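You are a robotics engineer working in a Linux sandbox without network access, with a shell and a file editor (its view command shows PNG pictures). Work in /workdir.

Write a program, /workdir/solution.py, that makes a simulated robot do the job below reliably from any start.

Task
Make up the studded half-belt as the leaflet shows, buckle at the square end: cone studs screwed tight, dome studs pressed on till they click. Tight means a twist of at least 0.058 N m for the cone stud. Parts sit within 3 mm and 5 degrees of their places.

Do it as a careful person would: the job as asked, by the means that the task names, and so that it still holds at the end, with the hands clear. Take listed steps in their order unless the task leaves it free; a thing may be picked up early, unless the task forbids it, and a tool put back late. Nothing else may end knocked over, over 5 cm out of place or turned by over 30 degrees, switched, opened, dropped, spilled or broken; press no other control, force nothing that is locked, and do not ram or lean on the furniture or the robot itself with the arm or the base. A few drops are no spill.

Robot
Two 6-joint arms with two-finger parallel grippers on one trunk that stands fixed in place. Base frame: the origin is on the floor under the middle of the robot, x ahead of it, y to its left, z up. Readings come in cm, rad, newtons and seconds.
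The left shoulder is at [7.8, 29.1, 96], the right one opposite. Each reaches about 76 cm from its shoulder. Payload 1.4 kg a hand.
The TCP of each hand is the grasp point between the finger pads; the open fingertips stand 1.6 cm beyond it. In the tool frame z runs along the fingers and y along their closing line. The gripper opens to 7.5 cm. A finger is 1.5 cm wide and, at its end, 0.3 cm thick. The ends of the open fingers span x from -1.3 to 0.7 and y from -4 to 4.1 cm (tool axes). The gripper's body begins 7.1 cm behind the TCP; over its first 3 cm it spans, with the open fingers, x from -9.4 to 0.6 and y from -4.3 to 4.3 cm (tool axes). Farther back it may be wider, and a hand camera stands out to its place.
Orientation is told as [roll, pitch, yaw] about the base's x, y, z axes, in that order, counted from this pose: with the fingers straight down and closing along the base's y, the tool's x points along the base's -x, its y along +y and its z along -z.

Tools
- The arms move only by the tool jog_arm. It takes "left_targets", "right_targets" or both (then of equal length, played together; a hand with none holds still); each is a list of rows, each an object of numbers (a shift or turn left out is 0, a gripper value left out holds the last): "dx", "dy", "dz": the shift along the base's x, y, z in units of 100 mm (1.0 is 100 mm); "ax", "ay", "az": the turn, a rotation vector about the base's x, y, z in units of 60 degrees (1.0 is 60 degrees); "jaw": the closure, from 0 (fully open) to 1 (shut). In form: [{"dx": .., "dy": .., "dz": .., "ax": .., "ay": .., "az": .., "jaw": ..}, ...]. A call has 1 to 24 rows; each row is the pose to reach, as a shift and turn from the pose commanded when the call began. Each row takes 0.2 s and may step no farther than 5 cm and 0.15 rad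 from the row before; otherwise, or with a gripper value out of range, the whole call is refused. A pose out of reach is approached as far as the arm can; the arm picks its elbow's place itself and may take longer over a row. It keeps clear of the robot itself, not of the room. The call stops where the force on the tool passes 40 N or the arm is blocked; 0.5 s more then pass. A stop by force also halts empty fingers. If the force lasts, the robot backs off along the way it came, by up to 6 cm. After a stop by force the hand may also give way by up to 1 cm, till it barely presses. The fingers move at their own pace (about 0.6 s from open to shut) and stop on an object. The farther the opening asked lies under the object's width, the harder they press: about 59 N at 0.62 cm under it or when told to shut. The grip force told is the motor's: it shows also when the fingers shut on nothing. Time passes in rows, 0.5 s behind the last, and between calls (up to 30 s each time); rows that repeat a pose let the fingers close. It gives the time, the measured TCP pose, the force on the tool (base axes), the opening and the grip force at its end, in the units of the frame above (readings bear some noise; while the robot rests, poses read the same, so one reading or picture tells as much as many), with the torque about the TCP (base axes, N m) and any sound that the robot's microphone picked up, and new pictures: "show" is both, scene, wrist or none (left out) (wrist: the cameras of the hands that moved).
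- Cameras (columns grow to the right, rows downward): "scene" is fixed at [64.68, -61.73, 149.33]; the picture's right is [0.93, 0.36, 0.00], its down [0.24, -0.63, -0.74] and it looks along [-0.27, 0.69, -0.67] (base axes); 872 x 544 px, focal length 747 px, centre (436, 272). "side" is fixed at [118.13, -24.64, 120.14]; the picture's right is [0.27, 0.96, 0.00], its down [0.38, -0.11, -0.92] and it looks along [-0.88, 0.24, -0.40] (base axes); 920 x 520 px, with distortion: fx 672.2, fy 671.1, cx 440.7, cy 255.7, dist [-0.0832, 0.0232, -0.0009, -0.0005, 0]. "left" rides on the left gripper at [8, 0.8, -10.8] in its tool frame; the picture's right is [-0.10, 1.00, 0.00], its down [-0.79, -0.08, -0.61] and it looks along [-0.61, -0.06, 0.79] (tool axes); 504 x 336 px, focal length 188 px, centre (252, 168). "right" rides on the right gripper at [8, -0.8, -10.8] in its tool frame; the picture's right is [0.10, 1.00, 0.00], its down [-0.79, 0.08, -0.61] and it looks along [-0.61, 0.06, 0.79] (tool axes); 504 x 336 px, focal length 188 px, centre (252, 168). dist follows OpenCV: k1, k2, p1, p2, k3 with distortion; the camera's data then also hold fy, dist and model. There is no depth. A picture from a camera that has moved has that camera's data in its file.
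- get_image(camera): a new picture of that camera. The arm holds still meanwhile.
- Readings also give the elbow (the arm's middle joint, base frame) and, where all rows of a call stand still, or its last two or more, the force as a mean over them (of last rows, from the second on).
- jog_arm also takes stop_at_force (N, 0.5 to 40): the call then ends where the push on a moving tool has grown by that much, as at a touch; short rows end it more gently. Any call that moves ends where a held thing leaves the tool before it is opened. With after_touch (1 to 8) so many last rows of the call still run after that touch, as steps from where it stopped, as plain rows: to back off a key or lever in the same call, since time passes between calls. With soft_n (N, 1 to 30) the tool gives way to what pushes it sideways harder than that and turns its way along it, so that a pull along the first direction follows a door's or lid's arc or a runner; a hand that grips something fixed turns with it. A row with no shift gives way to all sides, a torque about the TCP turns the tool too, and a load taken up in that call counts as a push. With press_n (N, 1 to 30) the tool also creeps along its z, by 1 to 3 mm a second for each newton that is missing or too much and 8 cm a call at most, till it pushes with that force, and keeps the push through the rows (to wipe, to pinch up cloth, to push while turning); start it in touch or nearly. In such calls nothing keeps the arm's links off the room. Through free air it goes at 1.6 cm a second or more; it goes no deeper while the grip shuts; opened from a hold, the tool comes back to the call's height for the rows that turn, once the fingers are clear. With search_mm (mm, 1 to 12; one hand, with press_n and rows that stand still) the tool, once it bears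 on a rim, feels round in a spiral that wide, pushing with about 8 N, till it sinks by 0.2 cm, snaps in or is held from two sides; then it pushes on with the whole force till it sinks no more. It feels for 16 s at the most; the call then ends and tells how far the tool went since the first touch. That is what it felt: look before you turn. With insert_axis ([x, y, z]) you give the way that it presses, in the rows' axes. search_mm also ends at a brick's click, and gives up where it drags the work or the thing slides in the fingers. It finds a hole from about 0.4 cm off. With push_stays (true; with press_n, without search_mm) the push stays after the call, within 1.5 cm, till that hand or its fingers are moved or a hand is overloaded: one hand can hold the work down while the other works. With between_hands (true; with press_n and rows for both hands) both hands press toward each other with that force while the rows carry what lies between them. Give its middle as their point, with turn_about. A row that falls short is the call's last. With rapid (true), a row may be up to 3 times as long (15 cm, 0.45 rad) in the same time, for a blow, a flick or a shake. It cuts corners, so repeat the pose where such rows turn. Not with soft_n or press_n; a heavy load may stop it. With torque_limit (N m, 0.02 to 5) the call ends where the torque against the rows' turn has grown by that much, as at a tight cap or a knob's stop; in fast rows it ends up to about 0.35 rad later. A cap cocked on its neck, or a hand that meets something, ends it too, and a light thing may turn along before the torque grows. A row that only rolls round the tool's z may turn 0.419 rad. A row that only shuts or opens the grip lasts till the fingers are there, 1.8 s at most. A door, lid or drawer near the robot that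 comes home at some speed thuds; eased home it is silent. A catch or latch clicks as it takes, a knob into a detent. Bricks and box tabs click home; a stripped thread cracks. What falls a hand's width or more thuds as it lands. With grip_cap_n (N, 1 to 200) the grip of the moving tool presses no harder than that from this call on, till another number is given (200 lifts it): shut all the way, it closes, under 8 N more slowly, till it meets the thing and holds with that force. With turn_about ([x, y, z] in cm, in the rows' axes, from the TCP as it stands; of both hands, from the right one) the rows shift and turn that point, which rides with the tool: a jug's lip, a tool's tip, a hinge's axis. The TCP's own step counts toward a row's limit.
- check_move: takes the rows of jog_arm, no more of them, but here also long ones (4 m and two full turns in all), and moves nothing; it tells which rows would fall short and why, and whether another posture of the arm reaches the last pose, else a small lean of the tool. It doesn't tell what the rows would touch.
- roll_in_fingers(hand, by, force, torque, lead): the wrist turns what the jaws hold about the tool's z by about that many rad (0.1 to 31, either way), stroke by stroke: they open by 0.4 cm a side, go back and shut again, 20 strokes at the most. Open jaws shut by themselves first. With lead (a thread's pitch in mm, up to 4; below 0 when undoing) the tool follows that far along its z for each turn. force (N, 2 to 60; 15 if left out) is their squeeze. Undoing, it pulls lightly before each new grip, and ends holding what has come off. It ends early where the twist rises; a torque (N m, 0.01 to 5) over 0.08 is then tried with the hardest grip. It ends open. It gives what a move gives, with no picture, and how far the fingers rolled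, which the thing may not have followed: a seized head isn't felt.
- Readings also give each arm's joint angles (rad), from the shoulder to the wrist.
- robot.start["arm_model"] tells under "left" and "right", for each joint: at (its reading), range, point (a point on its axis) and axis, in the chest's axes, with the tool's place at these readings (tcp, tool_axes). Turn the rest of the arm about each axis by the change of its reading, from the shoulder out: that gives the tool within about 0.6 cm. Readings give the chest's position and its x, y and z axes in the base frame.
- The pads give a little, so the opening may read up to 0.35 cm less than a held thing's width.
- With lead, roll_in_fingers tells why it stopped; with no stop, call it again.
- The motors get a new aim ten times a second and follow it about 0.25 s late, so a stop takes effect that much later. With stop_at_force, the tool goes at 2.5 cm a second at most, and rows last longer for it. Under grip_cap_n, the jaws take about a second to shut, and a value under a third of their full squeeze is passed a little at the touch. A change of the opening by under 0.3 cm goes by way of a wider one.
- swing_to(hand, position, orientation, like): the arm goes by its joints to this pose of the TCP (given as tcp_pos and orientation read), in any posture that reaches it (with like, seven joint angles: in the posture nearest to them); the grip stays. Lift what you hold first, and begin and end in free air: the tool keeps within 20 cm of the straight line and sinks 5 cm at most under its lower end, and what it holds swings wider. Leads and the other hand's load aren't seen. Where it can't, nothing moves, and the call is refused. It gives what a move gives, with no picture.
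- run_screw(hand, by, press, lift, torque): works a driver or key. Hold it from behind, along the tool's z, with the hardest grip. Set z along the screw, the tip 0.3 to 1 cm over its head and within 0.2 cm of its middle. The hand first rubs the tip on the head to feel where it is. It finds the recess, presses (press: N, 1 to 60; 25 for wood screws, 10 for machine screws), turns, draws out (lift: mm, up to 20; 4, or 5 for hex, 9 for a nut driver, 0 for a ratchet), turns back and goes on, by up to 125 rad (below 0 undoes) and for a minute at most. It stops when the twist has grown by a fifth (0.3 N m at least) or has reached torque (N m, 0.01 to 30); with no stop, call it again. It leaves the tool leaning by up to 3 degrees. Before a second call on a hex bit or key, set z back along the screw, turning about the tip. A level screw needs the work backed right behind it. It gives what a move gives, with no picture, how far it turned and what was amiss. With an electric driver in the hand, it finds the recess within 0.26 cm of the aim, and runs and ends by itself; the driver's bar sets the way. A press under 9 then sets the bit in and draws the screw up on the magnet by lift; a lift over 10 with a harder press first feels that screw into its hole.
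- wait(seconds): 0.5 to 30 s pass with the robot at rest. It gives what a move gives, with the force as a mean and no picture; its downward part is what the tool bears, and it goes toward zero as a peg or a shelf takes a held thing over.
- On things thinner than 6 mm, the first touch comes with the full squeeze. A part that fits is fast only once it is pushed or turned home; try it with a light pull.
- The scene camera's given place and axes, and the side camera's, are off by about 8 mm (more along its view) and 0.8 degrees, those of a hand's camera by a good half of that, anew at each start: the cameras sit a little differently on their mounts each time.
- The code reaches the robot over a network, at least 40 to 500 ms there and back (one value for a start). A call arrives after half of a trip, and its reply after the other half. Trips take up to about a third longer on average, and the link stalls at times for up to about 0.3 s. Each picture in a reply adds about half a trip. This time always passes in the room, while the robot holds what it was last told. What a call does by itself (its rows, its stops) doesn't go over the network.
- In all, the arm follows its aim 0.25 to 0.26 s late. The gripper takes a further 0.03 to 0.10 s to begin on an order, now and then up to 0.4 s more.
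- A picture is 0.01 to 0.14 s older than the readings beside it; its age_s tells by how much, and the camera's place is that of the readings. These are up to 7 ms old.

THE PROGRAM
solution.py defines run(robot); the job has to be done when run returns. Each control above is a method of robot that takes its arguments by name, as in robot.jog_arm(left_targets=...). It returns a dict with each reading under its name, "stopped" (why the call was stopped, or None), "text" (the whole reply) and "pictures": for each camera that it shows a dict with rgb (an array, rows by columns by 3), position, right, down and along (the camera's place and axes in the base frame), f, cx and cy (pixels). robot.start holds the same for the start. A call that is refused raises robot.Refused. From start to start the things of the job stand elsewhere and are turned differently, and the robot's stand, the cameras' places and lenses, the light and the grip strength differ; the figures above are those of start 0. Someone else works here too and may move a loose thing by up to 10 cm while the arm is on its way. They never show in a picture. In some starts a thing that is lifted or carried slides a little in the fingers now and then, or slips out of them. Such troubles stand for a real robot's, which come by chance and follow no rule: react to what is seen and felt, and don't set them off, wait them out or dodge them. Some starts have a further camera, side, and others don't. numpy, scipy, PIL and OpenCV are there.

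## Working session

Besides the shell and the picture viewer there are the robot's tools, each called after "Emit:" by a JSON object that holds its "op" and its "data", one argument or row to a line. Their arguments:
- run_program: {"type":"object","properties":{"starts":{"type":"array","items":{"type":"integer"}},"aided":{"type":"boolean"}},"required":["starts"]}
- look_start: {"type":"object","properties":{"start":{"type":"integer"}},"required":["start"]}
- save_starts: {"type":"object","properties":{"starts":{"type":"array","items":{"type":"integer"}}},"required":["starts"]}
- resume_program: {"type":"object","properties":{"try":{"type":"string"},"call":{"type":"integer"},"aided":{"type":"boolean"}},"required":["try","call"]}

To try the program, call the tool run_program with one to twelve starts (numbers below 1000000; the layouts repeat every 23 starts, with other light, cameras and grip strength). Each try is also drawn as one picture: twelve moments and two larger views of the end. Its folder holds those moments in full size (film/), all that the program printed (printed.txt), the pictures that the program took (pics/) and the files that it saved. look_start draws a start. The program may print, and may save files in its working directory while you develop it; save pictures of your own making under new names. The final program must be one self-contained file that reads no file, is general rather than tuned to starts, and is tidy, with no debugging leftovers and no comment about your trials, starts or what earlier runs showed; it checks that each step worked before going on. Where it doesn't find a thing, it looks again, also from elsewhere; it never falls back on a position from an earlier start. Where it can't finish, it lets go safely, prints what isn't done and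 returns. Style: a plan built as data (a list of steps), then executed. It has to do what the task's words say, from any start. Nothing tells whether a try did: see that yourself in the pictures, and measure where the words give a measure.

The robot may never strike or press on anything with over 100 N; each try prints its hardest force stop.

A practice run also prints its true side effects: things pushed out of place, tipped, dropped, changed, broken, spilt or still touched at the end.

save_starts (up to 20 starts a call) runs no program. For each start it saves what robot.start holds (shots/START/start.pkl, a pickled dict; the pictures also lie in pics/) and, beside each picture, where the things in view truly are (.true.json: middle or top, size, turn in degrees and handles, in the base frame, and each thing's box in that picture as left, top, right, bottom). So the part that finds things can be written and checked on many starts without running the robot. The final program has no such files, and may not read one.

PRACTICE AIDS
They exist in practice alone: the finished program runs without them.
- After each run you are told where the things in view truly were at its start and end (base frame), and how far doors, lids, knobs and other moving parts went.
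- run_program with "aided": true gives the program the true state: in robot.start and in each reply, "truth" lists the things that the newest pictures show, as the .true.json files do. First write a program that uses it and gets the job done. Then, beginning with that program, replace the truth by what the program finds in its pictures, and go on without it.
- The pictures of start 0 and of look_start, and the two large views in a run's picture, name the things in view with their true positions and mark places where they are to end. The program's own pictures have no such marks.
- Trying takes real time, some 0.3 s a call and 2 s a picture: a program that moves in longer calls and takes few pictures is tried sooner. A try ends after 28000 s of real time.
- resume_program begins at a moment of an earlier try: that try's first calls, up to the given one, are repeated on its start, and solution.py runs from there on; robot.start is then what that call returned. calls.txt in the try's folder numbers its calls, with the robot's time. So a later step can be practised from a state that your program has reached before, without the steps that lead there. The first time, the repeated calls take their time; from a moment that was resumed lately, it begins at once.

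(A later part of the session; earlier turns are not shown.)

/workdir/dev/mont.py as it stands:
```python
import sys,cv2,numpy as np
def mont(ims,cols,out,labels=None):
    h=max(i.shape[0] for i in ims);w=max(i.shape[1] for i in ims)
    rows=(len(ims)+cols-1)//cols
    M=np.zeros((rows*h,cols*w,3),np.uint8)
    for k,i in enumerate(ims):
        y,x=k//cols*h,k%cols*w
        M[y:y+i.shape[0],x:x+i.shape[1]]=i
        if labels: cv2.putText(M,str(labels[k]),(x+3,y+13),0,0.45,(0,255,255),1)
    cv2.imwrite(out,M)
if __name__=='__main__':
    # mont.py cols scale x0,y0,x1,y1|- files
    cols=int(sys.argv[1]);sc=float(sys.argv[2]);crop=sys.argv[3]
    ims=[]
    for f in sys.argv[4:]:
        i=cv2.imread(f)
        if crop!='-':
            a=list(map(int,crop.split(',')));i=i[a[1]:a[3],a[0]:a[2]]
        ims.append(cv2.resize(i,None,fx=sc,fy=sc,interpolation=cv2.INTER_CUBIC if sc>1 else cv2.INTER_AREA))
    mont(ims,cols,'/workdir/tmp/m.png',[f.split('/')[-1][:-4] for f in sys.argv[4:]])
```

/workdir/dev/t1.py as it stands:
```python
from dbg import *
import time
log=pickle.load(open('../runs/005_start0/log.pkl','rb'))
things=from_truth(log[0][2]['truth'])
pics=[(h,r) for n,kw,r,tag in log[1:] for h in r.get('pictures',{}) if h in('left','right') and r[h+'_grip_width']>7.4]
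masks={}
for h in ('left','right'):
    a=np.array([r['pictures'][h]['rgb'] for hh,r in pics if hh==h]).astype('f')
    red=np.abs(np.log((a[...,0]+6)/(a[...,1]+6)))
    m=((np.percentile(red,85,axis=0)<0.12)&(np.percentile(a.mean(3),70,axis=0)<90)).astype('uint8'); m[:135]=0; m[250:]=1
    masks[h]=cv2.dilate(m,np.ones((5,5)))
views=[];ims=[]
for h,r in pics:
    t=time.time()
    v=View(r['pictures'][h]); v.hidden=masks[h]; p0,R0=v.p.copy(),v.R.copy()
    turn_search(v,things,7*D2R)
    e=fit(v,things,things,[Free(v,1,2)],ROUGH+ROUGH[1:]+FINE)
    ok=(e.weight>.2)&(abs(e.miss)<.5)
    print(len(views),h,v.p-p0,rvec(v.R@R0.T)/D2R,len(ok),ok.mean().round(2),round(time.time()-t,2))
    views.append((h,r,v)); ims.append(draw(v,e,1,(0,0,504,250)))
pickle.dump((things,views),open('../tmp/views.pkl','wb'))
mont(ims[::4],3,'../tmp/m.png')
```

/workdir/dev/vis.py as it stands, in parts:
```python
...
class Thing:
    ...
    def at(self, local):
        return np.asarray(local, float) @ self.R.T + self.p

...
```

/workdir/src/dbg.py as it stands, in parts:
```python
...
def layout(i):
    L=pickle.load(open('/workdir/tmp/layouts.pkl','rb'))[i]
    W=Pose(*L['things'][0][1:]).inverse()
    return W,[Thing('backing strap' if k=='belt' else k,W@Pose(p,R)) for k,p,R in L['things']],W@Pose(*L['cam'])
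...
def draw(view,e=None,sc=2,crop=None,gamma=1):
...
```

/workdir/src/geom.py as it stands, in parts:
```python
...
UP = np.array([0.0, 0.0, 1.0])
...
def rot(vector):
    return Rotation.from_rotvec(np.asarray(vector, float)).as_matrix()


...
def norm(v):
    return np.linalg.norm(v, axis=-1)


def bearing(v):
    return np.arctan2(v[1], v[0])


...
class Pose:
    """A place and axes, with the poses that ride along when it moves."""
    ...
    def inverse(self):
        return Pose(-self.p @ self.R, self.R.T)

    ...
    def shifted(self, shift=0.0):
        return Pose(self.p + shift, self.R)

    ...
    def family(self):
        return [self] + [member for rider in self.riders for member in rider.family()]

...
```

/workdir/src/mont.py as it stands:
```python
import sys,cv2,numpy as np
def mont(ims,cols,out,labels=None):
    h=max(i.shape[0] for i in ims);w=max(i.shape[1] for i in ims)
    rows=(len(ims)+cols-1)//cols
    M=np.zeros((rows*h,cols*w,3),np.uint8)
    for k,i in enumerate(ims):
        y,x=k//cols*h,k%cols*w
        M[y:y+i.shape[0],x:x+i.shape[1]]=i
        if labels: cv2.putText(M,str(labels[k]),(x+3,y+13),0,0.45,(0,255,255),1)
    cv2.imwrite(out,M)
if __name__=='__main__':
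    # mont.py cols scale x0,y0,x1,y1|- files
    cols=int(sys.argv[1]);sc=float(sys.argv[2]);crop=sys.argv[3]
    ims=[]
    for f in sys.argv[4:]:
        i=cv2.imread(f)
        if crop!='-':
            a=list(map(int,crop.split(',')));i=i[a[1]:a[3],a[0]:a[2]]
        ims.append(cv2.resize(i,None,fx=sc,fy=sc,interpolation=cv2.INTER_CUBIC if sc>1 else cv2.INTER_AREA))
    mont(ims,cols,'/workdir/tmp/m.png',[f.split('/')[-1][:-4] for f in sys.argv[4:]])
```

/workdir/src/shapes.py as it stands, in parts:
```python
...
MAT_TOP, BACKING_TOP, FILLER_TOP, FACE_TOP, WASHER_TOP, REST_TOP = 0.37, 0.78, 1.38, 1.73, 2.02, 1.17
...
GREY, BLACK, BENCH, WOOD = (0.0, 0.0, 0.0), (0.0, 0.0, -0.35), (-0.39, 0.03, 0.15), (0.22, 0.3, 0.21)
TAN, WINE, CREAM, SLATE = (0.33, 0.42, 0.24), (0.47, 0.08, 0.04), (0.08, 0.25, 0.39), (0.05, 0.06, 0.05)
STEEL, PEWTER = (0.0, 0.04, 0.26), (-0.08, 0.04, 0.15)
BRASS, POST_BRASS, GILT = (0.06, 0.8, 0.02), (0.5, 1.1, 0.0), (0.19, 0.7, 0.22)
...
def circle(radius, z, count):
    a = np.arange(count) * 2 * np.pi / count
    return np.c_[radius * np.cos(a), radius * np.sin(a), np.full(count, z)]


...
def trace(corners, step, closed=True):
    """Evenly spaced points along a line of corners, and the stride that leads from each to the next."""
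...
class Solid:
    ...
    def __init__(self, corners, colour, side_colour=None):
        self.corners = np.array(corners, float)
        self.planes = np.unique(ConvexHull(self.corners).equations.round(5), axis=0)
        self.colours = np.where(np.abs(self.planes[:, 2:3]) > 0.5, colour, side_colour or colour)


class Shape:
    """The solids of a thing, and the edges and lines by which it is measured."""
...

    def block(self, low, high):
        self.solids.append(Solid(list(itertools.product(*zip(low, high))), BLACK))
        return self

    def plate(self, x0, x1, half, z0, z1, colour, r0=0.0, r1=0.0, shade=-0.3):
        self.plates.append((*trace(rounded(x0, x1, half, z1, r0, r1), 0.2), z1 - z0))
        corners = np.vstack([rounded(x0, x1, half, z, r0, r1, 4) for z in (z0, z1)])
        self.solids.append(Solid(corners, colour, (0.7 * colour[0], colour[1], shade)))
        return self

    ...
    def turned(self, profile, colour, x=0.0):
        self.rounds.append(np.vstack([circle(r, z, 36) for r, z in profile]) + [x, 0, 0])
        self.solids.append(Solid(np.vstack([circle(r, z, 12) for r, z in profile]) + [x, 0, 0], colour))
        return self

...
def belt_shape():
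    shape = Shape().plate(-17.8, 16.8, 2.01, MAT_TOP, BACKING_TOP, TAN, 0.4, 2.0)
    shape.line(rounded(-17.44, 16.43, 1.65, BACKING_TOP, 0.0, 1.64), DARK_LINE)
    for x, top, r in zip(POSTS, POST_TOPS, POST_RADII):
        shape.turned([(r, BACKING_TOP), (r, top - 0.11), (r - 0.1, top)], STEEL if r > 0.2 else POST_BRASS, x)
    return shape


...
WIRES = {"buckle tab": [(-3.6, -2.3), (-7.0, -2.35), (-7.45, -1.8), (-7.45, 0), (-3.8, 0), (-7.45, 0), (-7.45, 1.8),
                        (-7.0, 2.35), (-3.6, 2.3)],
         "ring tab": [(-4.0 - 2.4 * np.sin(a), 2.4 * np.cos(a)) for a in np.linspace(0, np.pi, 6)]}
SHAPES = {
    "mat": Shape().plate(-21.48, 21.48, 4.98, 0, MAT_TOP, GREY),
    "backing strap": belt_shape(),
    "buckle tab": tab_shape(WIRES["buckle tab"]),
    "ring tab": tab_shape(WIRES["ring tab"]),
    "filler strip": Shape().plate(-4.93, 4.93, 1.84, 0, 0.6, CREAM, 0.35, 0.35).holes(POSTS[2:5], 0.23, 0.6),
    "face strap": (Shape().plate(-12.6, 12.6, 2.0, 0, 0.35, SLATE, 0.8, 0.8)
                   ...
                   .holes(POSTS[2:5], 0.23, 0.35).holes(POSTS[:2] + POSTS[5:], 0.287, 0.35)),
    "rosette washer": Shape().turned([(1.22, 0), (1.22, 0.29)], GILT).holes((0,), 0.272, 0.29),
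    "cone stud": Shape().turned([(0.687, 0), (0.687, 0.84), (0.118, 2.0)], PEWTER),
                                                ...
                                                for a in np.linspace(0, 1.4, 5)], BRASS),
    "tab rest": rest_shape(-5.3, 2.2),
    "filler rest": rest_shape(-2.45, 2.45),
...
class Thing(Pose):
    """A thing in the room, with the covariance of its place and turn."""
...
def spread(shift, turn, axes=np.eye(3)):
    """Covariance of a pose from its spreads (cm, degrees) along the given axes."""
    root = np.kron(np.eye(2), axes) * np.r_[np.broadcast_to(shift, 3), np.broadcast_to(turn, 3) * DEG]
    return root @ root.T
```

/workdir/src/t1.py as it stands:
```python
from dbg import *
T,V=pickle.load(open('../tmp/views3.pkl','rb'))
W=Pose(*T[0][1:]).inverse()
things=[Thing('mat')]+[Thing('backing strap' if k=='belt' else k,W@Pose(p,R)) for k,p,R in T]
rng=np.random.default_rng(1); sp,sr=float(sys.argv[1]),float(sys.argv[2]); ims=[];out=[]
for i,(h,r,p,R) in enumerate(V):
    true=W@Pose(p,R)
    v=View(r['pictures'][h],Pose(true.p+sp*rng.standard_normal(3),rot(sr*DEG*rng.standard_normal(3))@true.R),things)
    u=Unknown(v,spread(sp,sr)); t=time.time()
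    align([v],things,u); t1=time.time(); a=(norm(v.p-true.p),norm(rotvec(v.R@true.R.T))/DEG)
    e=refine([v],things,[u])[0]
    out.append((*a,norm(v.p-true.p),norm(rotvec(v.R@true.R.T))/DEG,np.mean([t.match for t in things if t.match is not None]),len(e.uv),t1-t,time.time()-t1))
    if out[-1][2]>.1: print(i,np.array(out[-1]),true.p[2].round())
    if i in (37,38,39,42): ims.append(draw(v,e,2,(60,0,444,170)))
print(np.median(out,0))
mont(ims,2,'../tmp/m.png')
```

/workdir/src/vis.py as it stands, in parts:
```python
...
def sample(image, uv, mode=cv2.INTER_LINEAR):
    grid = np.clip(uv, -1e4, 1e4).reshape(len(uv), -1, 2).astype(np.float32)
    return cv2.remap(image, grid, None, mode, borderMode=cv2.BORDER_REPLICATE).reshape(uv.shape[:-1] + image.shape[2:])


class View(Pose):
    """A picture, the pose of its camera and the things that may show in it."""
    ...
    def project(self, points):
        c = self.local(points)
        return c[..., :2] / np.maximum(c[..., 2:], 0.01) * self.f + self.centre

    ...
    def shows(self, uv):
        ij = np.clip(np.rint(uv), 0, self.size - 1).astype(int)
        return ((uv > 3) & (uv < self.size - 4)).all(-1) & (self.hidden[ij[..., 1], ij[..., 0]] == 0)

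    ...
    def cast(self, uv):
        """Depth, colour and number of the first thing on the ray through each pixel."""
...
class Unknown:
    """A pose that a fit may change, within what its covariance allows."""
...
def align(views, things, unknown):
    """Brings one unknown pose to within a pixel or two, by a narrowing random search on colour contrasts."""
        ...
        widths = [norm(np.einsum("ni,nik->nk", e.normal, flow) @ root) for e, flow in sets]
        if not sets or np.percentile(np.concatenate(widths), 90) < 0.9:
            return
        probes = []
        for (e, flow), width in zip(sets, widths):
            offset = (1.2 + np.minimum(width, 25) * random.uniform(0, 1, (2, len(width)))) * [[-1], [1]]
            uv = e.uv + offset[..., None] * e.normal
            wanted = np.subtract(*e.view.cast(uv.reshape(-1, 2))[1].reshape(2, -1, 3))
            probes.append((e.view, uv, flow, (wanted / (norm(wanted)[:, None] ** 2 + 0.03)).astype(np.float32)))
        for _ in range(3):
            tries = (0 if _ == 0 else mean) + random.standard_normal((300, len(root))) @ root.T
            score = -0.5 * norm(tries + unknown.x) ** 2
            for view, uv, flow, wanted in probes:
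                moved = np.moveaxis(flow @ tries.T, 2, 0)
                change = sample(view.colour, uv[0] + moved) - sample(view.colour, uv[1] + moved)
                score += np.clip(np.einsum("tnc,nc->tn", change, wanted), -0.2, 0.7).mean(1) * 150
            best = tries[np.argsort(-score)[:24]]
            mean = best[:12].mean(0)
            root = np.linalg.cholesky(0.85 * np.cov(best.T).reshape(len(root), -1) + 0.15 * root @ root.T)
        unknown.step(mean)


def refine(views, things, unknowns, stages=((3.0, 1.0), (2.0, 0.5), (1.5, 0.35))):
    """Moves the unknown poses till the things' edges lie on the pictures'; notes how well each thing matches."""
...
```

```bash
cd /workdir/src; export OPENBLAS_NUM_THREADS=1; sed -i 's/"tab rest": rest_shape(-5.3, 2.2)/"tab rest": rest_shape(-3.75, 3.75)/; s/(-4.0 - 2.4 \* np.sin(a), 2.4 \* np.cos(a)) for a in np.linspace(0, np.pi, 6)/(-4.0 - 2.4 * np.sin(a), 2.4 * np.cos(a)) for a in np.linspace(-0.2, np.pi + 0.2, 8)/' shapes.py
cat > survey.py <<'EOF'
from vis import *

# ---------------------------------------------------------------- finding things

CELL = 0.25
USUAL_GREY = np.array([0.03, 0.03, 1.8])
RESTS = {"buckle tab": ("tab rest", -1.64), "ring tab": ("tab rest", -1.16), "filler strip": ("filler rest", 0.0),
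         "face strap": ("face rest", 0.0), "rosette washer": ("washer rest", 0.0)}
KIT = {"buckle tab": 1, "ring tab": 1, "filler strip": 1, "face strap": 1, "rosette washer": 2,
       "dome stud": 3, "cone stud": 4}


def likeness(seen, colour, shadow=0.0):
    off = seen - colour
    off[..., 2] -= np.clip(off[..., 2], -shadow, 0)
    return np.exp(-0.5 * ((off / (0.1 + 0.2 * np.abs(colour))) ** 2).sum(-1))


def footprint(solids, yaw, half):
    mask = np.zeros((2 * half + 1, 2 * half + 1), np.uint8)
    for solid in solids:
        corners = np.rint(((solid.corners @ rot(yaw * UP).T)[:, :2] / CELL + half) * 16).astype(np.int32)
        cv2.fillConvexPoly(mask, cv2.convexHull(corners), 1, shift=4)
    return mask


def candidates(view, kind, foot, count):
    """The poses at a height where the picture has the colours of such a thing, the likeliest first."""
    shape = SHAPES[kind]
    top = shape.solids[0].corners[:, 2].max() * (1 if shape.plates else 0.5)
    marks = np.arange(-42, 42, CELL)
    grid = np.stack(np.meshgrid(marks, marks, [foot + top]), -1)[:, :, 0]
    uv = view.project(grid)
    seen, shown = sample(view.colour, uv), view.shows(uv)
    expected = view.cast(uv.reshape(-1, 2))[1].reshape(seen.shape)
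    on_mat = shown & (norm(expected) == 0)
    seen = seen - (np.median(seen[on_mat], 0) if on_mat.sum() > 500 else USUAL_GREY)
    explained = (likeness(seen, expected, 0.3) * shown).astype(np.float32)
    groups = {}
    for solid in shape.solids:
        groups.setdefault(solid.colour, []).append(solid)
    fits = {colour: likeness(seen, colour, 0.05) * shown for colour in groups}
    fits = {colour: (fit / (fit + explained + 0.1)).astype(np.float32) for colour, fit in fits.items()}
    half = int((norm(Thing(kind).corners[:, :2]).max() + 1.2) / CELL)
    found = []
    for yaw in np.arange(0, 2 * np.pi, np.pi / half) if shape.plates else [0.0]:
        masks = {colour: footprint(solids, yaw, half) for colour, solids in groups.items()}
        gap = cv2.distanceTransform(1 - footprint(shape.solids, yaw, half), cv2.DIST_L2, 3) * CELL
        border = (gap > 0.3) & (gap < 1.1)
        score = sum(cv2.filter2D(fits[c], -1, m / np.sqrt(m.sum())) for c, m in masks.items())
        score *= np.sqrt(np.abs(cv2.filter2D(explained, -1, border / border.sum()))) / sum(np.sqrt(m.sum()) for m in masks.values())
        for _ in range(1 if shape.plates else count):
            i, j = np.unravel_index(score.argmax(), score.shape)
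            found.append((score[i, j], Pose(grid[i, j] - top * UP, rot(yaw * UP))))
            score[norm(grid - grid[i, j]) < 1.3] = 0
    poses = []
    for score, pose in sorted(found, key=lambda f: -f[0]):
        if score > 0.2 and all(norm(pose.p - o.p) > 1.2 or pose.R[:, 0] @ o.R[:, 0] < 0.9 for _, o in poses):
            poses.append((score, pose))
    return poses[:count]


def find(view, kind, feet, count=1):
    """Up to count things of a kind that the view shows besides those known, standing at one of some heights."""
    known, found = list(view.things), []
    for foot in feet:
        for score, pose in candidates(view, kind, foot, count + 2):
            thing = Thing(kind, pose)
            view.things = known + [thing]
            unknown = Unknown(thing, spread((0.4, 0.4, 0), (0, 0, 3 if thing.shape.plates else 0)))
            align([view], [thing], unknown)
            refine([view], [thing], [unknown])
            view.things, thing.cov = known, unknown.cov
            thing.score = score
            if (thing.match or 0) > 0.5:
                found.append((score + thing.match, thing))
    things = []
    for _, thing in sorted(found, key=lambda f: -f[0]):
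        if all(norm(thing.p - other.p) > 1.2 for other in things):
            things.append(thing)
    return things[:count]


def camera_pose(picture):
    u, _, vt = np.linalg.svd(np.c_[picture["right"], picture["down"], picture["along"]])
    return Pose(picture["position"], u @ vt)


def find_mat(picture):
    """The scene view with the mat and the backing strap, in a frame at the mat's middle with x toward the round end."""
    for height in (74, 70, 78, 66, 82, 86):
        view = View(picture, camera_pose(picture).shifted([-50, 0, -height]))
        best = 0.6, None
        for _, pose in candidates(view, "strap on mat", 0, 3):
            mat, strap = Thing("mat", pose), Thing("backing strap", pose)
            view.things, mat.riders = [mat, strap], [strap]
            both = Unknown(mat, spread(1.5, (0.8, 0.8, 2)))
            align([view], view.things, both)
            refine([view], view.things, [both])
            if min(mat.match or 0, strap.match or 0) > 0.6 and strap.match > best[0]:
                best = strap.match, View(picture, mat.inverse() @ view, [Thing("mat"), Thing("backing strap")])
        if best[1]:
            return best[1]
    return None


def find_kit(view):
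    """Adds to the view the parts that are still missing, and the rests under them."""
    for kind, count in KIT.items():
        missing = count - sum(t.kind == kind for t in view.things)
        parts = find(view, kind, [REST_TOP if kind in RESTS else 0], missing) if missing else []
        if kind in RESTS and len(parts) == count:
            axes = parts[0].R if count == 1 else rot(bearing(parts[1].p - parts[0].p) * UP)
            middle = np.mean([part.at([RESTS[kind][1], 0, -REST_TOP]) for part in parts], 0)
            view.things += parts + [Thing(RESTS[kind][0], Pose(middle, axes))]
        elif kind not in RESTS:
            view.things += parts
EOF
python - <<'EOF'
s=open('shapes.py').read()
s=s.replace('self.corners = np.array(corners, float)\n','self.corners, self.colour = np.array(corners, float), colour\n')
s=s.replace('''    "backing strap": belt_shape(),
''','''    "backing strap": belt_shape(),
    "strap on mat": Shape().plate(-17.8, 16.8, 2.0, MAT_TOP, BACKING_TOP, TAN, 0.4, 2.0)
                    .block((-21.5, 2.3, 0), (21.5, 5, MAT_TOP), GREY).block((-21.5, -5, 0), (21.5, -2.3, MAT_TOP), GREY),
''').replace('def block(self, low, high):','def block(self, low, high, colour=BLACK):').replace('zip(low, high))), BLACK)','zip(low, high))), colour)')
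open('shapes.py','w').write(s)
EOF
cat > t3.py <<'EOF'
from dbg import *
from survey import *
for i in range(23):
    pic=pickle.load(open(f'../shots/{i}/start.pkl','rb'))['pictures']['scene']; t=time.time()
    v=find_mat(pic); t1=time.time()
    if v is None: print(i,'no mat'); continue
    find_kit(v); W,th,cam=layout(i); t2=time.time()
    s=''
    for k in KIT:
        m=[x for x in v.things if x.kind==k]
        e=[min(norm(x.p-y.p) for y in th if y.kind==k) for x in m]
        s+=f' {k[:4]}{"" if len(m)==KIT[k] else "!!%d"%len(m)} '+(f'{max(e):.1f}/{min(x.score for x in m):.1f}/{min(x.match for x in m):.1f}' if m else '')
    B=v@camera_pose(pic).inverse()
    print(i,(B.inverse().p-W.inverse().p).round(1),s,round(t1-t,1),round(t2-t1,1))
EOF
python t3.py
```

```text
0 [-1.3 -0.4 -2. ]  buck 0.3/0.6/0.7 ring 0.0/0.6/0.8 fill 0.1/0.7/0.8 face 0.1/0.7/0.7 rose 0.1/0.5/0.6 dome 0.2/0.4/0.7 cone 0.1/0.6/0.6 6.4 10.3
1 [ 1.3 -1.2  0.5]  buck 0.2/0.6/0.8 ring 0.1/0.5/0.7 fill 0.1/0.7/0.7 face 0.1/0.7/0.8 rose!!0  dome 0.0/0.3/1.0 cone 0.1/0.6/0.7 6.6 10.4
2 [-1.  -0.1 -0.5]  buck 0.1/0.6/0.7 ring 0.0/0.6/0.8 fill 0.1/0.7/0.8 face 0.1/0.7/0.8 rose 0.6/0.5/0.6 dome 0.1/0.4/1.0 cone 0.2/0.6/0.6 6.4 10.0
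3 [-0.7 -0.3  1. ]  buck 37.6/0.5/0.9 ring 37.1/0.4/0.6 fill 0.0/0.6/0.8 face 0.0/0.7/0.7 rose 0.0/0.5/0.7 dome 0.1/0.3/0.8 cone 0.1/0.7/0.7 5.5 8.4
4 [ 0.9  0.2 -0.4]  buck 35.2/0.5/0.9 ring 35.0/0.6/0.8 fill 0.1/0.7/0.8 face 0.0/0.7/0.8 rose 0.6/0.5/0.6 dome 0.2/0.4/1.0 cone 0.2/0.6/0.6 4.5 7.5
5 [ 1.4 -0.   1.5]  buck 2.9/0.6/0.7 ring 2.9/0.6/0.7 fill 3.0/0.7/0.8 face 3.0/0.7/0.8 rose 2.9/0.5/0.7 dome 2.9/0.3/0.9 cone 2.9/0.6/0.7 4.5 7.9
6 [ 0.1 -0.5 -1.1]  buck 35.5/0.5/0.9 ring 35.3/0.5/0.8 fill 0.1/0.7/0.8 face 0.1/0.7/0.8 rose!!0  dome 0.1/0.4/0.8 cone 0.1/0.7/0.7 4.9 8.0
7 [0.1 2.2 0.6]  buck 0.3/0.6/0.8 ring 0.1/0.4/0.7 fill 0.1/0.7/0.8 face 0.1/0.7/0.8 rose!!0  dome 0.2/0.3/1.0 cone 0.3/0.6/0.6 4.7 7.4
8 [ 0.6  0.1 -1.2]  buck 31.3/0.5/0.9 ring 31.2/0.5/0.8 fill 0.1/0.7/0.7 face 0.1/0.6/0.9 rose 0.9/0.4/0.5 dome 0.1/0.4/0.9 cone 0.1/0.7/0.6 5.3 7.2
9 [ 0.2 -0.3 -0.4]  buck 33.3/0.4/0.8 ring 33.1/0.4/0.7 fill 0.1/0.7/0.8 face 0.1/0.7/0.8 rose 1.2/0.4/0.5 dome 0.1/0.4/1.0 cone 0.1/0.7/0.6 5.2 9.4
10 [-0.9 -0.6 -1.8]  buck 33.3/0.5/0.9 ring 33.1/0.5/0.8 fill 0.1/0.7/0.8 face 0.1/0.7/0.9 rose 0.7/0.4/0.6 dome 0.1/0.3/1.0 cone 0.1/0.6/0.7 5.2 7.6
11 [-0.5 -0.7  0.2]  buck 0.2/0.6/0.8 ring 0.1/0.5/0.8 fill 0.1/0.7/0.8 face 0.1/0.7/0.8 rose 0.2/0.4/0.6 dome 0.1/0.3/1.0 cone 0.2/0.7/0.6 5.2 8.1
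12 [1.1 0.3 1.4]  buck 35.3/0.4/0.8 ring 35.5/0.4/0.7 fill 0.1/0.7/0.8 face 0.1/0.7/0.9 rose!!0  dome 0.1/0.3/0.9 cone 0.1/0.6/0.5 4.9 7.8
13 [-0.9  1.  -0.9]  buck 0.3/0.6/0.8 ring 0.1/0.6/0.8 fill 0.1/0.7/0.8 face 0.2/0.7/0.7 rose 0.6/0.5/0.6 dome 0.2/0.4/0.9 cone!!3 0.2/0.7/0.7 6.7 8.1
14 [ 0.4 -0.4 -1.5]  buck 38.0/0.5/0.8 ring 0.0/0.4/0.8 fill 0.1/0.7/0.8 face 0.1/0.7/0.8 rose 0.1/0.4/0.6 dome 0.1/0.4/0.9 cone 0.1/0.7/0.7 5.8 8.5
15 [0.2 0.7 2.1]  buck 0.2/0.6/0.7 ring 0.1/0.5/0.8 fill 0.1/0.7/0.8 face 0.1/0.7/0.6 rose!!0  dome 0.1/0.3/1.0 cone 0.1/0.6/0.6 5.2 9.3
16 [ 0.9  0.4 -0.5]  buck 0.1/0.6/0.7 ring 0.3/0.5/0.8 fill 0.4/0.7/0.8 face 0.3/0.7/0.8 rose 0.2/0.5/0.8 dome 0.3/0.3/0.9 cone 0.3/0.7/0.6 6.0 9.1
17 [ 0.4 -0.1  1.3]  buck 0.1/0.6/0.7 ring 0.4/0.5/0.8 fill 0.3/0.7/0.8 face 0.3/0.7/0.6 rose 0.2/0.4/0.7 dome 0.3/0.4/0.8 cone 0.2/0.7/0.6 5.6 9.2
18 [-0.1 -0.8  0. ]  buck 0.2/0.7/0.8 ring 0.1/0.6/0.8 fill 0.0/0.7/0.8 face 0.1/0.7/0.7 rose 0.8/0.4/0.6 dome 0.1/0.4/1.0 cone 0.1/0.6/0.8 5.3 10.2
19 [-0.   0.3  1.8]  buck 0.2/0.7/0.8 ring 0.1/0.6/0.8 fill 0.1/0.7/0.8 face 0.1/0.7/0.8 rose 0.9/0.4/0.6 dome 0.1/0.4/1.0 cone 0.1/0.6/0.7 5.0 10.1
20 [-0.5  0.5 -0.3]  buck 0.1/0.5/0.8 ring 0.1/0.5/0.8 fill 0.1/0.7/0.9 face 0.1/0.7/0.8 rose 0.8/0.4/0.5 dome 0.1/0.4/0.9 cone 0.1/0.6/0.8 6.4 10.3
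21 [-0.7 -1.3  3.6]  buck 0.1/0.6/0.7 ring 0.1/0.5/0.8 fill 0.1/0.7/0.8 face 0.1/0.7/0.7 rose 0.1/0.5/0.8 dome 0.1/0.3/0.9 cone 0.1/0.6/0.6 6.5 8.0
22 [-0.4 -1.3 -0.7]  buck 0.2/0.6/0.6 ring 0.2/0.5/0.7 fill 0.1/0.7/0.8 face 0.2/0.7/0.6 rose!!0  dome 0.1/0.4/0.9 cone 0.1/0.6/0.7 4.6 8.0
```

```bash
cd /workdir/src; export OPENBLAS_NUM_THREADS=1; python - <<'EOF'
from dbg import *
from survey import *
ims=[]
for i in (1,6,7,9,12,13):
    W,th,cam=layout(i); th=[t for t in th if t.kind!='tab rest']; v=View(pickle.load(open(f'../shots/{i}/start.pkl','rb'))['pictures']['scene'],cam,th)
    c=v.project(np.mean([t.p for t in th if 'rosette' in t.kind],0)).astype(int)
    e=refine([v],th,[Unknown(t,spread((.2,.2,0),(0,0,1))) for t in th])[0]
    print([round(t.match,2) for t in th if 'washer' in t.kind])
    ims.append(draw(v,e,5,(c[0]-55,c[1]-35,c[0]+45,c[1]+45)))
mont(ims,3,'../tmp/m.png')
EOF
```

```text
[np.float64(0.8), np.float64(0.69), np.float64(0.96)]
[np.float64(0.56), np.float64(0.58)]
[np.float64(0.81), np.float64(0.71), np.float64(0.98)]
[np.float64(0.76), np.float64(0.68)]
[np.float64(0.69), np.float64(0.8), np.float64(0.97)]
[np.float64(0.84), np.float64(0.76), np.float64(1.0)]
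```

View /workdir/tmp/m.png

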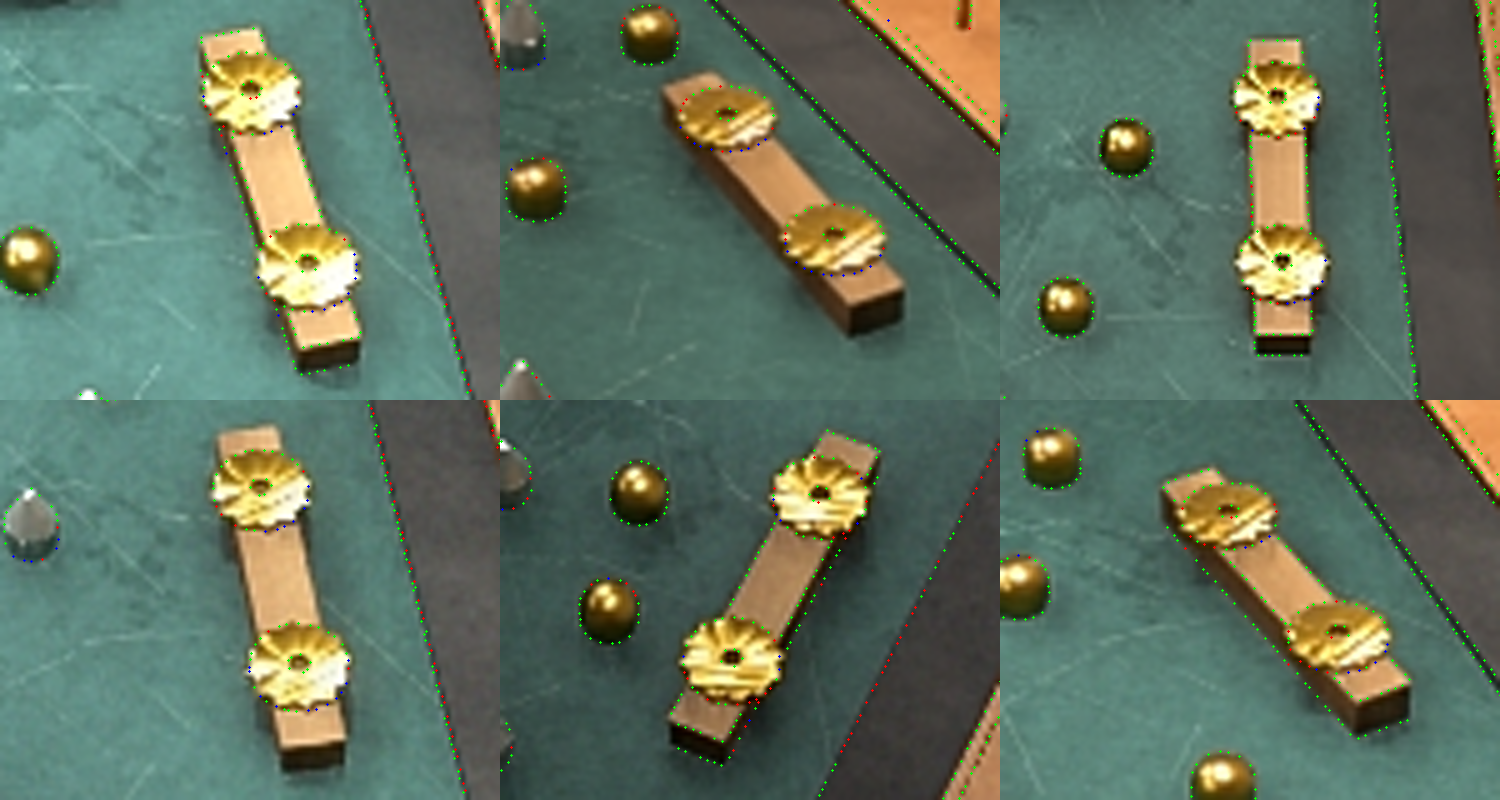

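```bash
cd /workdir/src; export OPENBLAS_NUM_THREADS=1; cat > survey.py <<'EOF'
from vis import *

# ---------------------------------------------------------------- finding things

USUAL_GREY = np.array([0.03, 0.03, 1.8])
RESTS = {"buckle tab": ("tab rest", -1.64), "ring tab": ("tab rest", -1.16),
         "filler strip": ("filler rest", 0.0), "face strap": ("face rest", 0.0)}
KIT = {"buckle tab": 1, "ring tab": 1, "filler strip": 1, "face strap": 1, "washer rest": 1, "rosette washer": 2,
       "dome stud": 3, "cone stud": 4}


def likeness(seen, colour, shadow=0.05):
    off = seen - colour
    off[..., 2] -= np.clip(off[..., 2], -shadow, 0)
    return np.exp(-0.5 * ((off / (0.1 + 0.2 * np.abs(colour))) ** 2).sum(-1))


def shades(colour):
    """Polished metal shows from deep to nearly white."""
    scales = [(1, 0), (1.4, -0.15), (0.3, 0.18)] if colour in (GILT, BRASS, PEWTER) else [(1, 0)]
    return [np.array([colour[0] * k, colour[1] * k, colour[2] + light]) for k, light in scales]


def candidates(view, kind, foot, count):
    """Scored poses at a height where the picture has the colour and outline of such a thing, the likeliest first."""
    body, is_round = SHAPES[kind].solids[0], kind in ROUND
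    top = body.corners[:, 2].max() * (0.5 if is_round else 1)
    cell = 0.25 if is_round else 0.5
    marks = np.arange(-42, 42, cell)
    grid = np.stack(np.meshgrid(marks, marks, [foot + top]), -1)[:, :, 0]
    uv = view.project(grid)
    seen, shown = sample(view.colour, uv), view.shows(uv)
    expected = view.cast(uv.reshape(-1, 2))[1].reshape(seen.shape) if view.things else np.zeros_like(seen)
    on_mat = shown & (norm(expected) == 0)
    seen = seen - (np.median(seen[on_mat], 0) if view.things and on_mat.sum() > 200 else USUAL_GREY)
    explained = (likeness(seen, expected, 0.3) * shown).astype(np.float32)
    fit = np.max([likeness(seen, shade) for shade in shades(body.colour)], 0) * shown
    fit = (fit / (fit + explained + 0.1)).astype(np.float32)
    half, found = int((norm(body.corners[:, :2]).max() + 1.2) / cell), []
    for yaw in [0.0] if is_round else np.arange(0, np.pi, 2 / half):
        mask = np.zeros((2 * half + 1, 2 * half + 1), np.uint8)
        corners = (body.corners @ rot(yaw * UP).T)[:, :2] / cell + half
        cv2.fillConvexPoly(mask, cv2.convexHull(np.rint(corners * 16).astype(np.int32)), 1, shift=4)
        border = np.abs(cv2.distanceTransform(1 - mask, cv2.DIST_L2, 3) * cell - 0.7) < 0.4
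        score = cv2.filter2D(fit, -1, mask / mask.sum()) * np.sqrt(np.abs(cv2.filter2D(explained, -1, border / border.sum())))
        for _ in range(count if is_round else 2):
            i, j = np.unravel_index(score.argmax(), score.shape)
            found.append((score[i, j], Pose(grid[i, j] - top * UP, rot(yaw * UP))))
            cv2.circle(score, (int(j), int(i)), half - 2, 0, -1)
    poses = []
    for score, pose in sorted(found, key=lambda f: -f[0]):
        if score > 0.2 and all(norm(pose.p - other.p) > (1.2 if is_round else 3) for _, other in poses):
            poses.append((score, pose))
    return poses[:count]


def metal_shown(view, kind, pose):
    """The share of a tab's buckle or ring that shows as bright grey metal."""
    wire = trace(np.c_[WIRES[kind], np.full(len(WIRES[kind]), 0.4)], 0.3, closed=False)[0]
    leather = np.median(sample(view.colour, view.project(pose.at(circle(1.0, 0.6, 12)))), 0)
    seen = sample(view.colour, view.project(pose.at(wire)))
    return np.mean((norm(seen[:, :2] - USUAL_GREY[:2]) < 0.17) & (seen[:, 2] > leather[2] + 0.05))


def find(view, kind, feet, count=1):
    """Up to count things of a kind that the view shows besides those known, standing at one of some heights."""
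    known, found = list(view.things), []
    ends = (0, np.pi) if kind in WIRES else (0,)
    for foot in feet:
        for (score, pose), end in itertools.product(candidates(view, kind, foot, count + 2), ends):
            thing = Thing(kind, pose.turned(end * UP, pose.p))
            if kind in RESTS and foot == REST_TOP:
                thing.riders = [Thing(RESTS[kind][0], thing @ Pose([RESTS[kind][1], 0, -REST_TOP]))]
            view.things = known + thing.family()
            unknown = Unknown(thing, spread((0.4, 0.4, 0), (0, 0, 0 if kind in ROUND else 3)))
            align([view], [thing], unknown)
            refine([view], [thing], [unknown])
            view.things, thing.cov = known, unknown.cov
            if kind in WIRES:
                metal = {other: metal_shown(view, other, thing) for other in WIRES}
                score = metal[kind] if metal[kind] == max(0.5, *metal.values()) else 0
            thing.score = score
            if score and (thing.match or 0) > 0.45:
                found.append((score + thing.match, thing))
    things = []
    for _, thing in sorted(found, key=lambda f: -f[0]):
        if all(norm(thing.p - other.p) > 1.2 for other in things):
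            things.append(thing)
    return things[:count]


def camera_pose(picture):
    u, _, vt = np.linalg.svd(np.c_[picture["right"], picture["down"], picture["along"]])
    return Pose(picture["position"], u @ vt)


def find_mat(picture):
    """The camera's pose in the work frame, which lies on the bench under the mat, with x toward the strap's round end."""
    for height in (74, 70, 78, 66, 82, 86):
        view, found = View(picture, camera_pose(picture).shifted([-50, 0, -height])), []
        for (_, pose), end in itertools.product(candidates(view, "backing strap", 0, 2), (0, np.pi)):
            pose = pose.turned(end * UP, pose.at([-0.5, 0, 0]))
            mat, strap = Thing("mat", pose), Thing("backing strap", pose)
            view.things, mat.riders = [mat, strap], [strap]
            both = Unknown(mat, spread(0.5, (0.8, 0.8, 1.5)) + spread((0, 0, 3), 0, view.R))
            align([view], view.things, both)
            refine([view], view.things, [both])
            if min(mat.match or 0, strap.match or 0) > 0.55:
                found.append((mat.match + strap.match, mat.inverse() @ view))
        if found:
            return max(found, key=lambda f: f[0])[1]
    return None


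def find_kit(view):
    """Adds to the view the parts that are still missing, and the rests under them."""
    for kind, count in KIT.items():
        missing = count - sum(thing.kind == kind for thing in view.things)
        foot = REST_TOP if kind in RESTS or kind == "rosette washer" else 0
        for thing in find(view, kind, [foot], missing) if missing else []:
            view.things, thing.riders = view.things + thing.family(), []
EOF
python - <<'EOF'
s=open('shapes.py').read()
a=s.index('    "strap on mat"'); b=s.index('    "buckle tab": tab_shape')
s=s[:a]+s[b:]
s=s.replace('def block(self, low, high, colour=BLACK):','def block(self, low, high):').replace('zip(low, high))), colour)','zip(low, high))), BLACK)')
s=s.replace('Shape().turned([(1.22, 0), (1.22, 0.29)], GILT)','Shape().plate(-1.24, 1.24, 1.24, 0, 0.29, GILT, 1.23, 1.23, -0.1)')
s=s.replace('SHAPES = {','ROUND = ("rosette washer", "cone stud", "dome stud")\nSHAPES = {')
open('shapes.py','w').write(s)
s=open('t3.py').read()
s=s.replace("v=find_mat(pic); t1","v=find_mat(pic); v=v and View(pic,v,[Thing('mat'),Thing('backing strap')]); t1").replace('if y.kind==k)','if y.kind==k or "rest" in k)').replace('{k[:4]}','{k[:2]}')
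open('t3.py','w').write(s)
EOF
python t3.py | sed 's/0\././g'
```

```text
0 [-1.3 -.4 -2. ]  bu!!0  ri .0/1.0/.9 fi .1/.6/.9 fa .1/.7/.8 wa .2/.5/.8 ro!!1 .6/.7/.6 do .1/.6/.8 co .1/.6/.6 .8 1.4
1 [ 1.3 -1.2  .5]  bu .2/1.0/.9 ri .1/1.0/.8 fi .1/.6/.9 fa .1/.7/.9 wa .1/.5/.8 ro!!1 39.7/.5/.5 do .0/.6/1.0 co .1/.6/.7 .6 1.2
2 [-1.  -.1 -.5]  bu .1/1.0/.7 ri .0/1.0/.8 fi .1/.6/.8 fa .1/.7/.8 wa .1/.5/.8 ro .5/.6/.5 do .1/.6/1.0 co .2/.7/.6 .6 1.2
3 [-.7 -.3  1. ]  bu!!0  ri .1/1.0/.9 fi .0/.6/.8 fa .0/.6/.8 wa .0/.4/.8 ro .1/.7/.8 do .1/.4/.8 co .1/.7/.7 .5 1.3
4 [ .9  .5 -.7]  bu .1/1.0/.8 ri .2/1.0/.9 fi .1/.6/.9 fa .1/.6/.9 wa .0/.5/.8 ro .6/.7/.5 do .0/.6/1.0 co .1/.7/.6 .8 1.7
5 [ 1.4 -.   1.6]  bu 2.9/1.0/.7 ri 2.9/1.0/.8 fi 3.0/.6/.9 fa 3.0/.6/.8 wa 6.6/.5/.5 ro 38.1/.5/.5 do 2.9/.6/.9 co 2.9/.7/.7 .7 1.3
6 [ .1 -.5 -1.2]  bu .2/1.0/.8 ri .0/1.0/.9 fi .1/.6/.8 fa .1/.6/.9 wa 3.0/.5/.8 ro 42.0/.5/.6 do .1/.6/.8 co .1/.7/.7 .7 1.5
7 [.1 2.2 .6]  bu .3/1.0/.9 ri .1/1.0/.8 fi .1/.6/.9 fa .1/.7/.9 wa 8.8/.5/.6 ro!!1 .6/.6/.5 do .2/.5/1.0 co .3/.6/.6 .7 1.6
8 [ .6  .1 -1.3]  bu .2/1.0/.8 ri .0/1.0/.9 fi .1/.6/.8 fa .1/.6/.9 wa 3.0/.4/.8 ro!!1 .7/.7/.5 do .1/.6/.9 co .1/.7/.6 .8 1.6
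9 [ .2 -.3 -.4]  bu!!0  ri .1/1.0/.9 fi .1/.6/.9 fa .1/.6/.9 wa 3.0/.4/.7 ro!!1 39.7/.5/.5 do .1/.6/1.0 co .1/.7/.6 .7 1.3
10 [-.9 -.5 -1.9]  bu .1/1.0/.8 ri .1/1.0/.9 fi .0/.6/.9 fa .1/.6/.9 wa 3.0/.5/.8 ro .7/.6/.5 do .1/.5/1.0 co .1/.6/.7 .7 1.2
11 [-.5 -.7  .1]  bu .2/.9/.8 ri .1/1.0/.8 fi .1/.6/.9 fa .1/.6/.9 wa .1/.4/.8 ro .5/.6/.5 do .1/.6/1.0 co .1/.7/.6 .6 1.3
12 [1.1 .3 1.4]  bu .1/1.0/.8 ri .3/1.0/.9 fi .1/.6/1.0 fa .1/.6/.9 wa!!0  ro!!1 .1/.5/.7 do .1/.5/.9 co .1/.6/.5 .6 1.1
13 [-.9  1.  -1. ]  bu .3/1.0/.9 ri .1/1.0/.9 fi .1/.6/.8 fa .2/.7/.8 wa!!0  ro 39.9/.5/.5 do .1/.6/.9 co .4/.7/.5 .5 1.1
14 [ .4 -.3 -1.5]  bu!!0  ri .0/1.0/.8 fi .1/.6/.8 fa .1/.6/.8 wa!!0  ro .8/.5/.5 do .1/.6/.9 co .1/.7/.7 .7 1.7
15 [.2 .7 2.1]  bu .2/.9/.7 ri .1/1.0/.9 fi .1/.6/.9 fa .1/.7/.7 wa 2.9/.5/.8 ro!!1 41.1/.5/.5 do .1/.6/1.0 co .1/.6/.6 .8 1.7
16 [ .9  .4 -.5]  bu!!0  ri .3/1.0/.9 fi .3/.6/.9 fa .3/.6/.8 wa 9.1/.5/.6 ro .2/.6/.7 do .3/.6/.9 co .3/.7/.6 .6 1.1
17 [ .5 -.1  1.4]  bu .1/1.0/.8 ri .3/1.0/.9 fi .3/.7/.8 fa .3/.6/.7 wa .2/.5/.9 ro 43.2/.5/.5 do .3/.6/.8 co .2/.7/.6 .5 1.2
18 [-.1 -.8  . ]  bu .2/1.0/.9 ri .1/1.0/.9 fi .0/.6/1.0 fa .1/.7/.7 wa 3.0/.5/.8 ro!!1 .7/.7/.5 do .1/.6/1.0 co .2/.6/.8 .6 1.2
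19 [-.   .3  1.9]  bu .2/1.0/.9 ri .1/1.0/.9 fi .1/.6/.9 fa .1/.7/.9 wa 3.0/.5/.8 ro!!1 .7/.7/.5 do .1/.5/1.0 co .1/.6/.7 .6 1.2
20 [-.5  .5 -.3]  bu .1/.8/.8 ri .1/1.0/.9 fi .1/.7/1.0 fa .1/.7/.9 wa!!0  ro!!1 .8/.6/.5 do .1/.5/.9 co .1/.6/.8 .7 1.3
21 [-.7 -1.3  3.7]  bu .2/.7/.7 ri .0/1.0/.9 fi .1/.6/.9 fa .1/.7/.8 wa 9.1/.5/.5 ro!!1 .7/.7/.5 do .1/.6/.8 co .1/.6/.6 .6 1.1
22 [-.4 -1.3 -.7]  bu .2/1.0/.6 ri .2/1.0/.8 fi .1/.6/.9 fa .1/.6/.7 wa 12.3/.5/.6 ro!!1 .8/.6/.5 do .1/.6/.9 co .1/.6/.7 .6 1.1
```

```bash
cd /workdir/src; export OPENBLAS_NUM_THREADS=1; python - <<'EOF'
s=open('vis.py').read()
s=s.replace('''(wanted / (norm(wanted)[:, None] ** 2 + 0.03)).astype(np.float32)))''','''wanted.astype(np.float32)))''')
s=s.replace('''                score += np.clip(np.einsum("tnc,nc->tn", change, wanted), -0.2, 0.7).mean(1) * 150''','''                size = np.maximum(norm(change), 0.7 * norm(wanted) + 0.05) * np.maximum(norm(wanted), 0.5)
                score += 150 * (np.einsum("tnc,nc->tn", change, wanted) / size).mean(1)''')
s=s.replace('''        for _ in range(3):
            tries = (0 if _ == 0 else mean) +''','''        mean = 0.0
        for _ in range(3):
            tries = mean +''')
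open('vis.py','w').write(s)
s=open('survey.py').read()
s=s.replace('''"washer rest": 1, "rosette washer": 2,
       "dome stud": 3''','''"rosette washer": 2, "dome stud": 3''')
a=s.index('def find_kit')
s=s[:a]+'''def find_washers(view):
    """The two washers and the bar that they lie on."""
    known, best = list(view.things), (1.6, [])
    for (_, a), (_, b) in itertools.combinations(candidates(view, "rosette washer", REST_TOP, 5), 2):
        if 2.6 < norm(a.p - b.p) < 8:
            rest = Thing("washer rest", Pose((a.p + b.p) / 2 - REST_TOP * UP, rot(bearing(a.p - b.p) * UP)))
            group = [Thing("rosette washer", a), Thing("rosette washer", b), rest]
            view.things = known + group
            refine([view], group, [Unknown(t, spread((0.2, 0.2, 0), (0, 0, 3 * (t is rest)))) for t in group])
            best = max(best, (sum(t.match or 0 for t in group), group), key=lambda f: f[0])
    view.things = known
    return best[1]


def find_kit(view):
    """Adds to the view the parts that are still missing, and the rests under them."""
    for kind, count in KIT.items():
        missing = count - sum(thing.kind == kind for thing in view.things)
        if missing:
            foot = REST_TOP if kind in RESTS else 0
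            for thing in find_washers(view) if kind == "rosette washer" else find(view, kind, [foot], missing):
                view.things, thing.riders = view.things + thing.family(), []
'''
open('survey.py','w').write(s)
s=open('t3.py').read()
s=s.replace('min(x.score for','min(getattr(x,"score",0) for')
s=s.replace("for k in KIT:","for k in (sys.argv[1:] or KIT):")
open('t3.py','w').write(s)
EOF
python t3.py 'rosette washer' 'cone stud' | sed 's/0\././g'; python t1.py 2 4; python - <<'EOF'
from dbg import *
from survey import *
for i in (0,16,21):
    W,th,cam=layout(i); v=View(pickle.load(open(f'../shots/{i}/start.pkl','rb'))['pictures']['scene'],cam,th[:2])
    b=[t for t in th if t.kind=='buckle tab'][0]
    print(b.p,b.yaw,[(round(s,2),p.p,round(p.yaw,2)) for s,p in candidates(v,'buckle tab',REST_TOP,3)],metal_shown(v,'buckle tab',b),metal_shown(v,'ring tab',b))
EOF
```

```text
0 [-1.3 -.4 -2.1]  ro .5/.0/.4 co .1/.6/.6 .7 .9
1 [ 1.3 -1.2  .5]  ro .1/.0/.6 co .1/.6/.7 .6 1.1
2 [-1.  -.1 -.5]  ro .8/.0/.6 co .2/.7/.6 .6 1.2
3 [-.7 -.3  1. ]  ro .2/.0/.6 co .1/.7/.6 .7 1.2
4 [ .9  .5 -.7]  ro .7/.0/.6 co .1/.7/.6 .7 1.0
5 [ 1.4 -.   1.6]  ro 2.9/.0/.2 co 2.9/.7/.7 .6 1.0
6 [ .1 -.5 -1.2]  ro .3/.0/.5 co .1/.7/.7 .6 1.0
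7 [.1 2.2 .6]  ro .4/.0/.3 co .3/.6/.6 .6 1.0
8 [ .6  .1 -1.3]  ro .7/.0/.4 co .1/.7/.6 .6 1.4
9 [ .2 -.3 -.4]  ro .1/.0/.6 co .1/.7/.6 .7 .9
10 [-.9 -.4 -1.9]  ro .7/.0/.6 co .1/.6/.7 .5 1.0
11 [-.5 -.7  .1]  ro .1/.0/.7 co .1/.7/.6 .6 1.0
12 [1.1 .3 1.4]  ro .3/.0/.4 co .2/.6/.6 .6 1.1
13 [-.9  1.  -1. ]  ro .2/.0/.5 co .4/.7/.5 .6 1.2
14 [ .4 -.3 -1.5]  ro .7/.0/.4 co .1/.7/.7 .6 1.7
15 [.2 .7 2.1]  ro .6/.0/.4 co .1/.6/.6 .9 1.7
16 [ .9  .4 -.5]  ro .3/.0/.8 co .3/.7/.6 .8 1.1
17 [ .5 -.1  1.4]  ro .3/.0/.7 co .2/.7/.6 .6 1.0
18 [-.1 -.8  . ]  ro .1/.0/.6 co .2/.6/.8 .7 1.5
19 [-.   .3  1.9]  ro .9/.0/.6 co .1/.6/.7 .8 1.0
20 [-.5  .5 -.3]  ro .5/.0/.3 co .1/.6/.8 .6 1.0
21 [-.7 -1.3  3.7]  ro .1/.0/.7 co .1/.6/.6 .6 1.0
22 [-.4 -1.3 -.7]  ro .6/.0/.4 co .1/.6/.7 .6 1.0
39 [   1.696    2.683    1.581    2.233    0.153 2227.       0.197    0.106] 18.0
41 [   1.528    3.627    1.136    2.748    0.409 1048.       0.121    0.05 ] 15.0
[   0.085    0.24     0.03     0.078    0.733 1654.       0.13     0.07 ]
[-17.916 -12.191   1.2  ] -0.17551878375629248 [(np.float32(0.53), array([ 17.  , -11.5 ,   1.17]), np.float64(3.0)), (np.float32(0.52), array([-17.5 , -12.  ,   1.17]), np.float64(0.0))] 0.9365079365079365 0.42857142857142855
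[-17.393 -15.642   1.2  ] 0.06782763936638399 [(np.float32(0.54), array([ 15.  , -12.5 ,   1.17]), np.float64(0.0)), (np.float32(0.49), array([-18.5 , -15.5 ,   1.17]), np.float64(3.0)), (np.float32(0.35), array([-15.5 , -16.  ,   1.17]), np.float64(2.0))] 0.9682539682539683 0.5
[-18.568 -11.166   1.2  ] 0.05125975052357466 [(np.float32(0.47), array([-18.5 , -11.  ,   1.17]), np.float64(0.0)), (np.float32(0.44), array([ 17.  , -13.  ,   1.17]), np.float64(3.0)), (np.float32(0.34), array([-21.5 , -13.  ,   1.17]), np.float64(0.8))] 1.0 0.5357142857142857
```

```bash
cd /workdir/src; export OPENBLAS_NUM_THREADS=1; python - <<'EOF'
from dbg import *
from survey import *
ims=[]
for i in (0,2,4,11):
    W,th,cam=layout(i); ws=[t for t in th if 'rosette' in t.kind]; v=View(pickle.load(open(f'../shots/{i}/start.pkl','rb'))['pictures']['scene'],cam,[t for t in th if t not in ws])
    K=list(v.things); T=[]
    for s,p in candidates(v,'rosette washer',REST_TOP,2):
        w=min(ws,key=lambda w:norm(w.p-p.p)); t=Thing('rosette washer',p); v.things=K+[t]; u=Unknown(t,spread((.5,.5,0),0)); a=t.p-w.p
        align([v],[t],u); b=t.p-w.p; refine([v],[t],[u]); print(i,round(s,2),a,b,t.p-w.p,t.match); T.append(t); v.things=K
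    v.things=K+T;c=v.project(np.mean([t.p for t in ws],0)).astype(int)
    ims.append(draw(v,None,4,(c[0]-45,c[1]-35,c[0]+45,c[1]+35)))
mont(ims,4,'../tmp/m.png')
EOF
```

```text
0 0.67 [-0.094  0.047 -0.03 ] [-0.9   -0.031 -0.03 ] [-0.739 -0.147 -0.03 ] 0.43478260869565216
0 0.67 [-0.187  0.215 -0.03 ] [-0.76   0.056 -0.03 ] [-0.679 -0.081 -0.03 ] 0.6046511627906976
2 0.63 [-0.201 -0.056 -0.03 ] [-0.645 -0.171 -0.03 ] [-0.579 -0.157 -0.03 ] 0.6888888888888889
2 0.63 [-0.108  0.054 -0.03 ] [-0.955 -0.232 -0.03 ] [-0.593 -0.336 -0.03 ] 0.4782608695652174
4 0.66 [-0.368  0.084 -0.03 ] [-0.744 -0.06  -0.03 ] [-0.662 -0.188 -0.03 ] 0.6888888888888889
4 0.66 [-0.204  0.021 -0.03 ] [-0.303  0.176 -0.03 ] [ 0.021 -0.047 -0.03 ] 0.6304347826086957
11 0.68 [-0.166  0.004 -0.03 ] [-0.621 -0.165 -0.03 ] [-0.553 -0.256 -0.03 ] 0.5957446808510638
11 0.66 [-0.073 -0.022 -0.03 ] [-0.787 -0.077 -0.03 ] [-0.237 -0.126 -0.03 ] 0.5416666666666666
```

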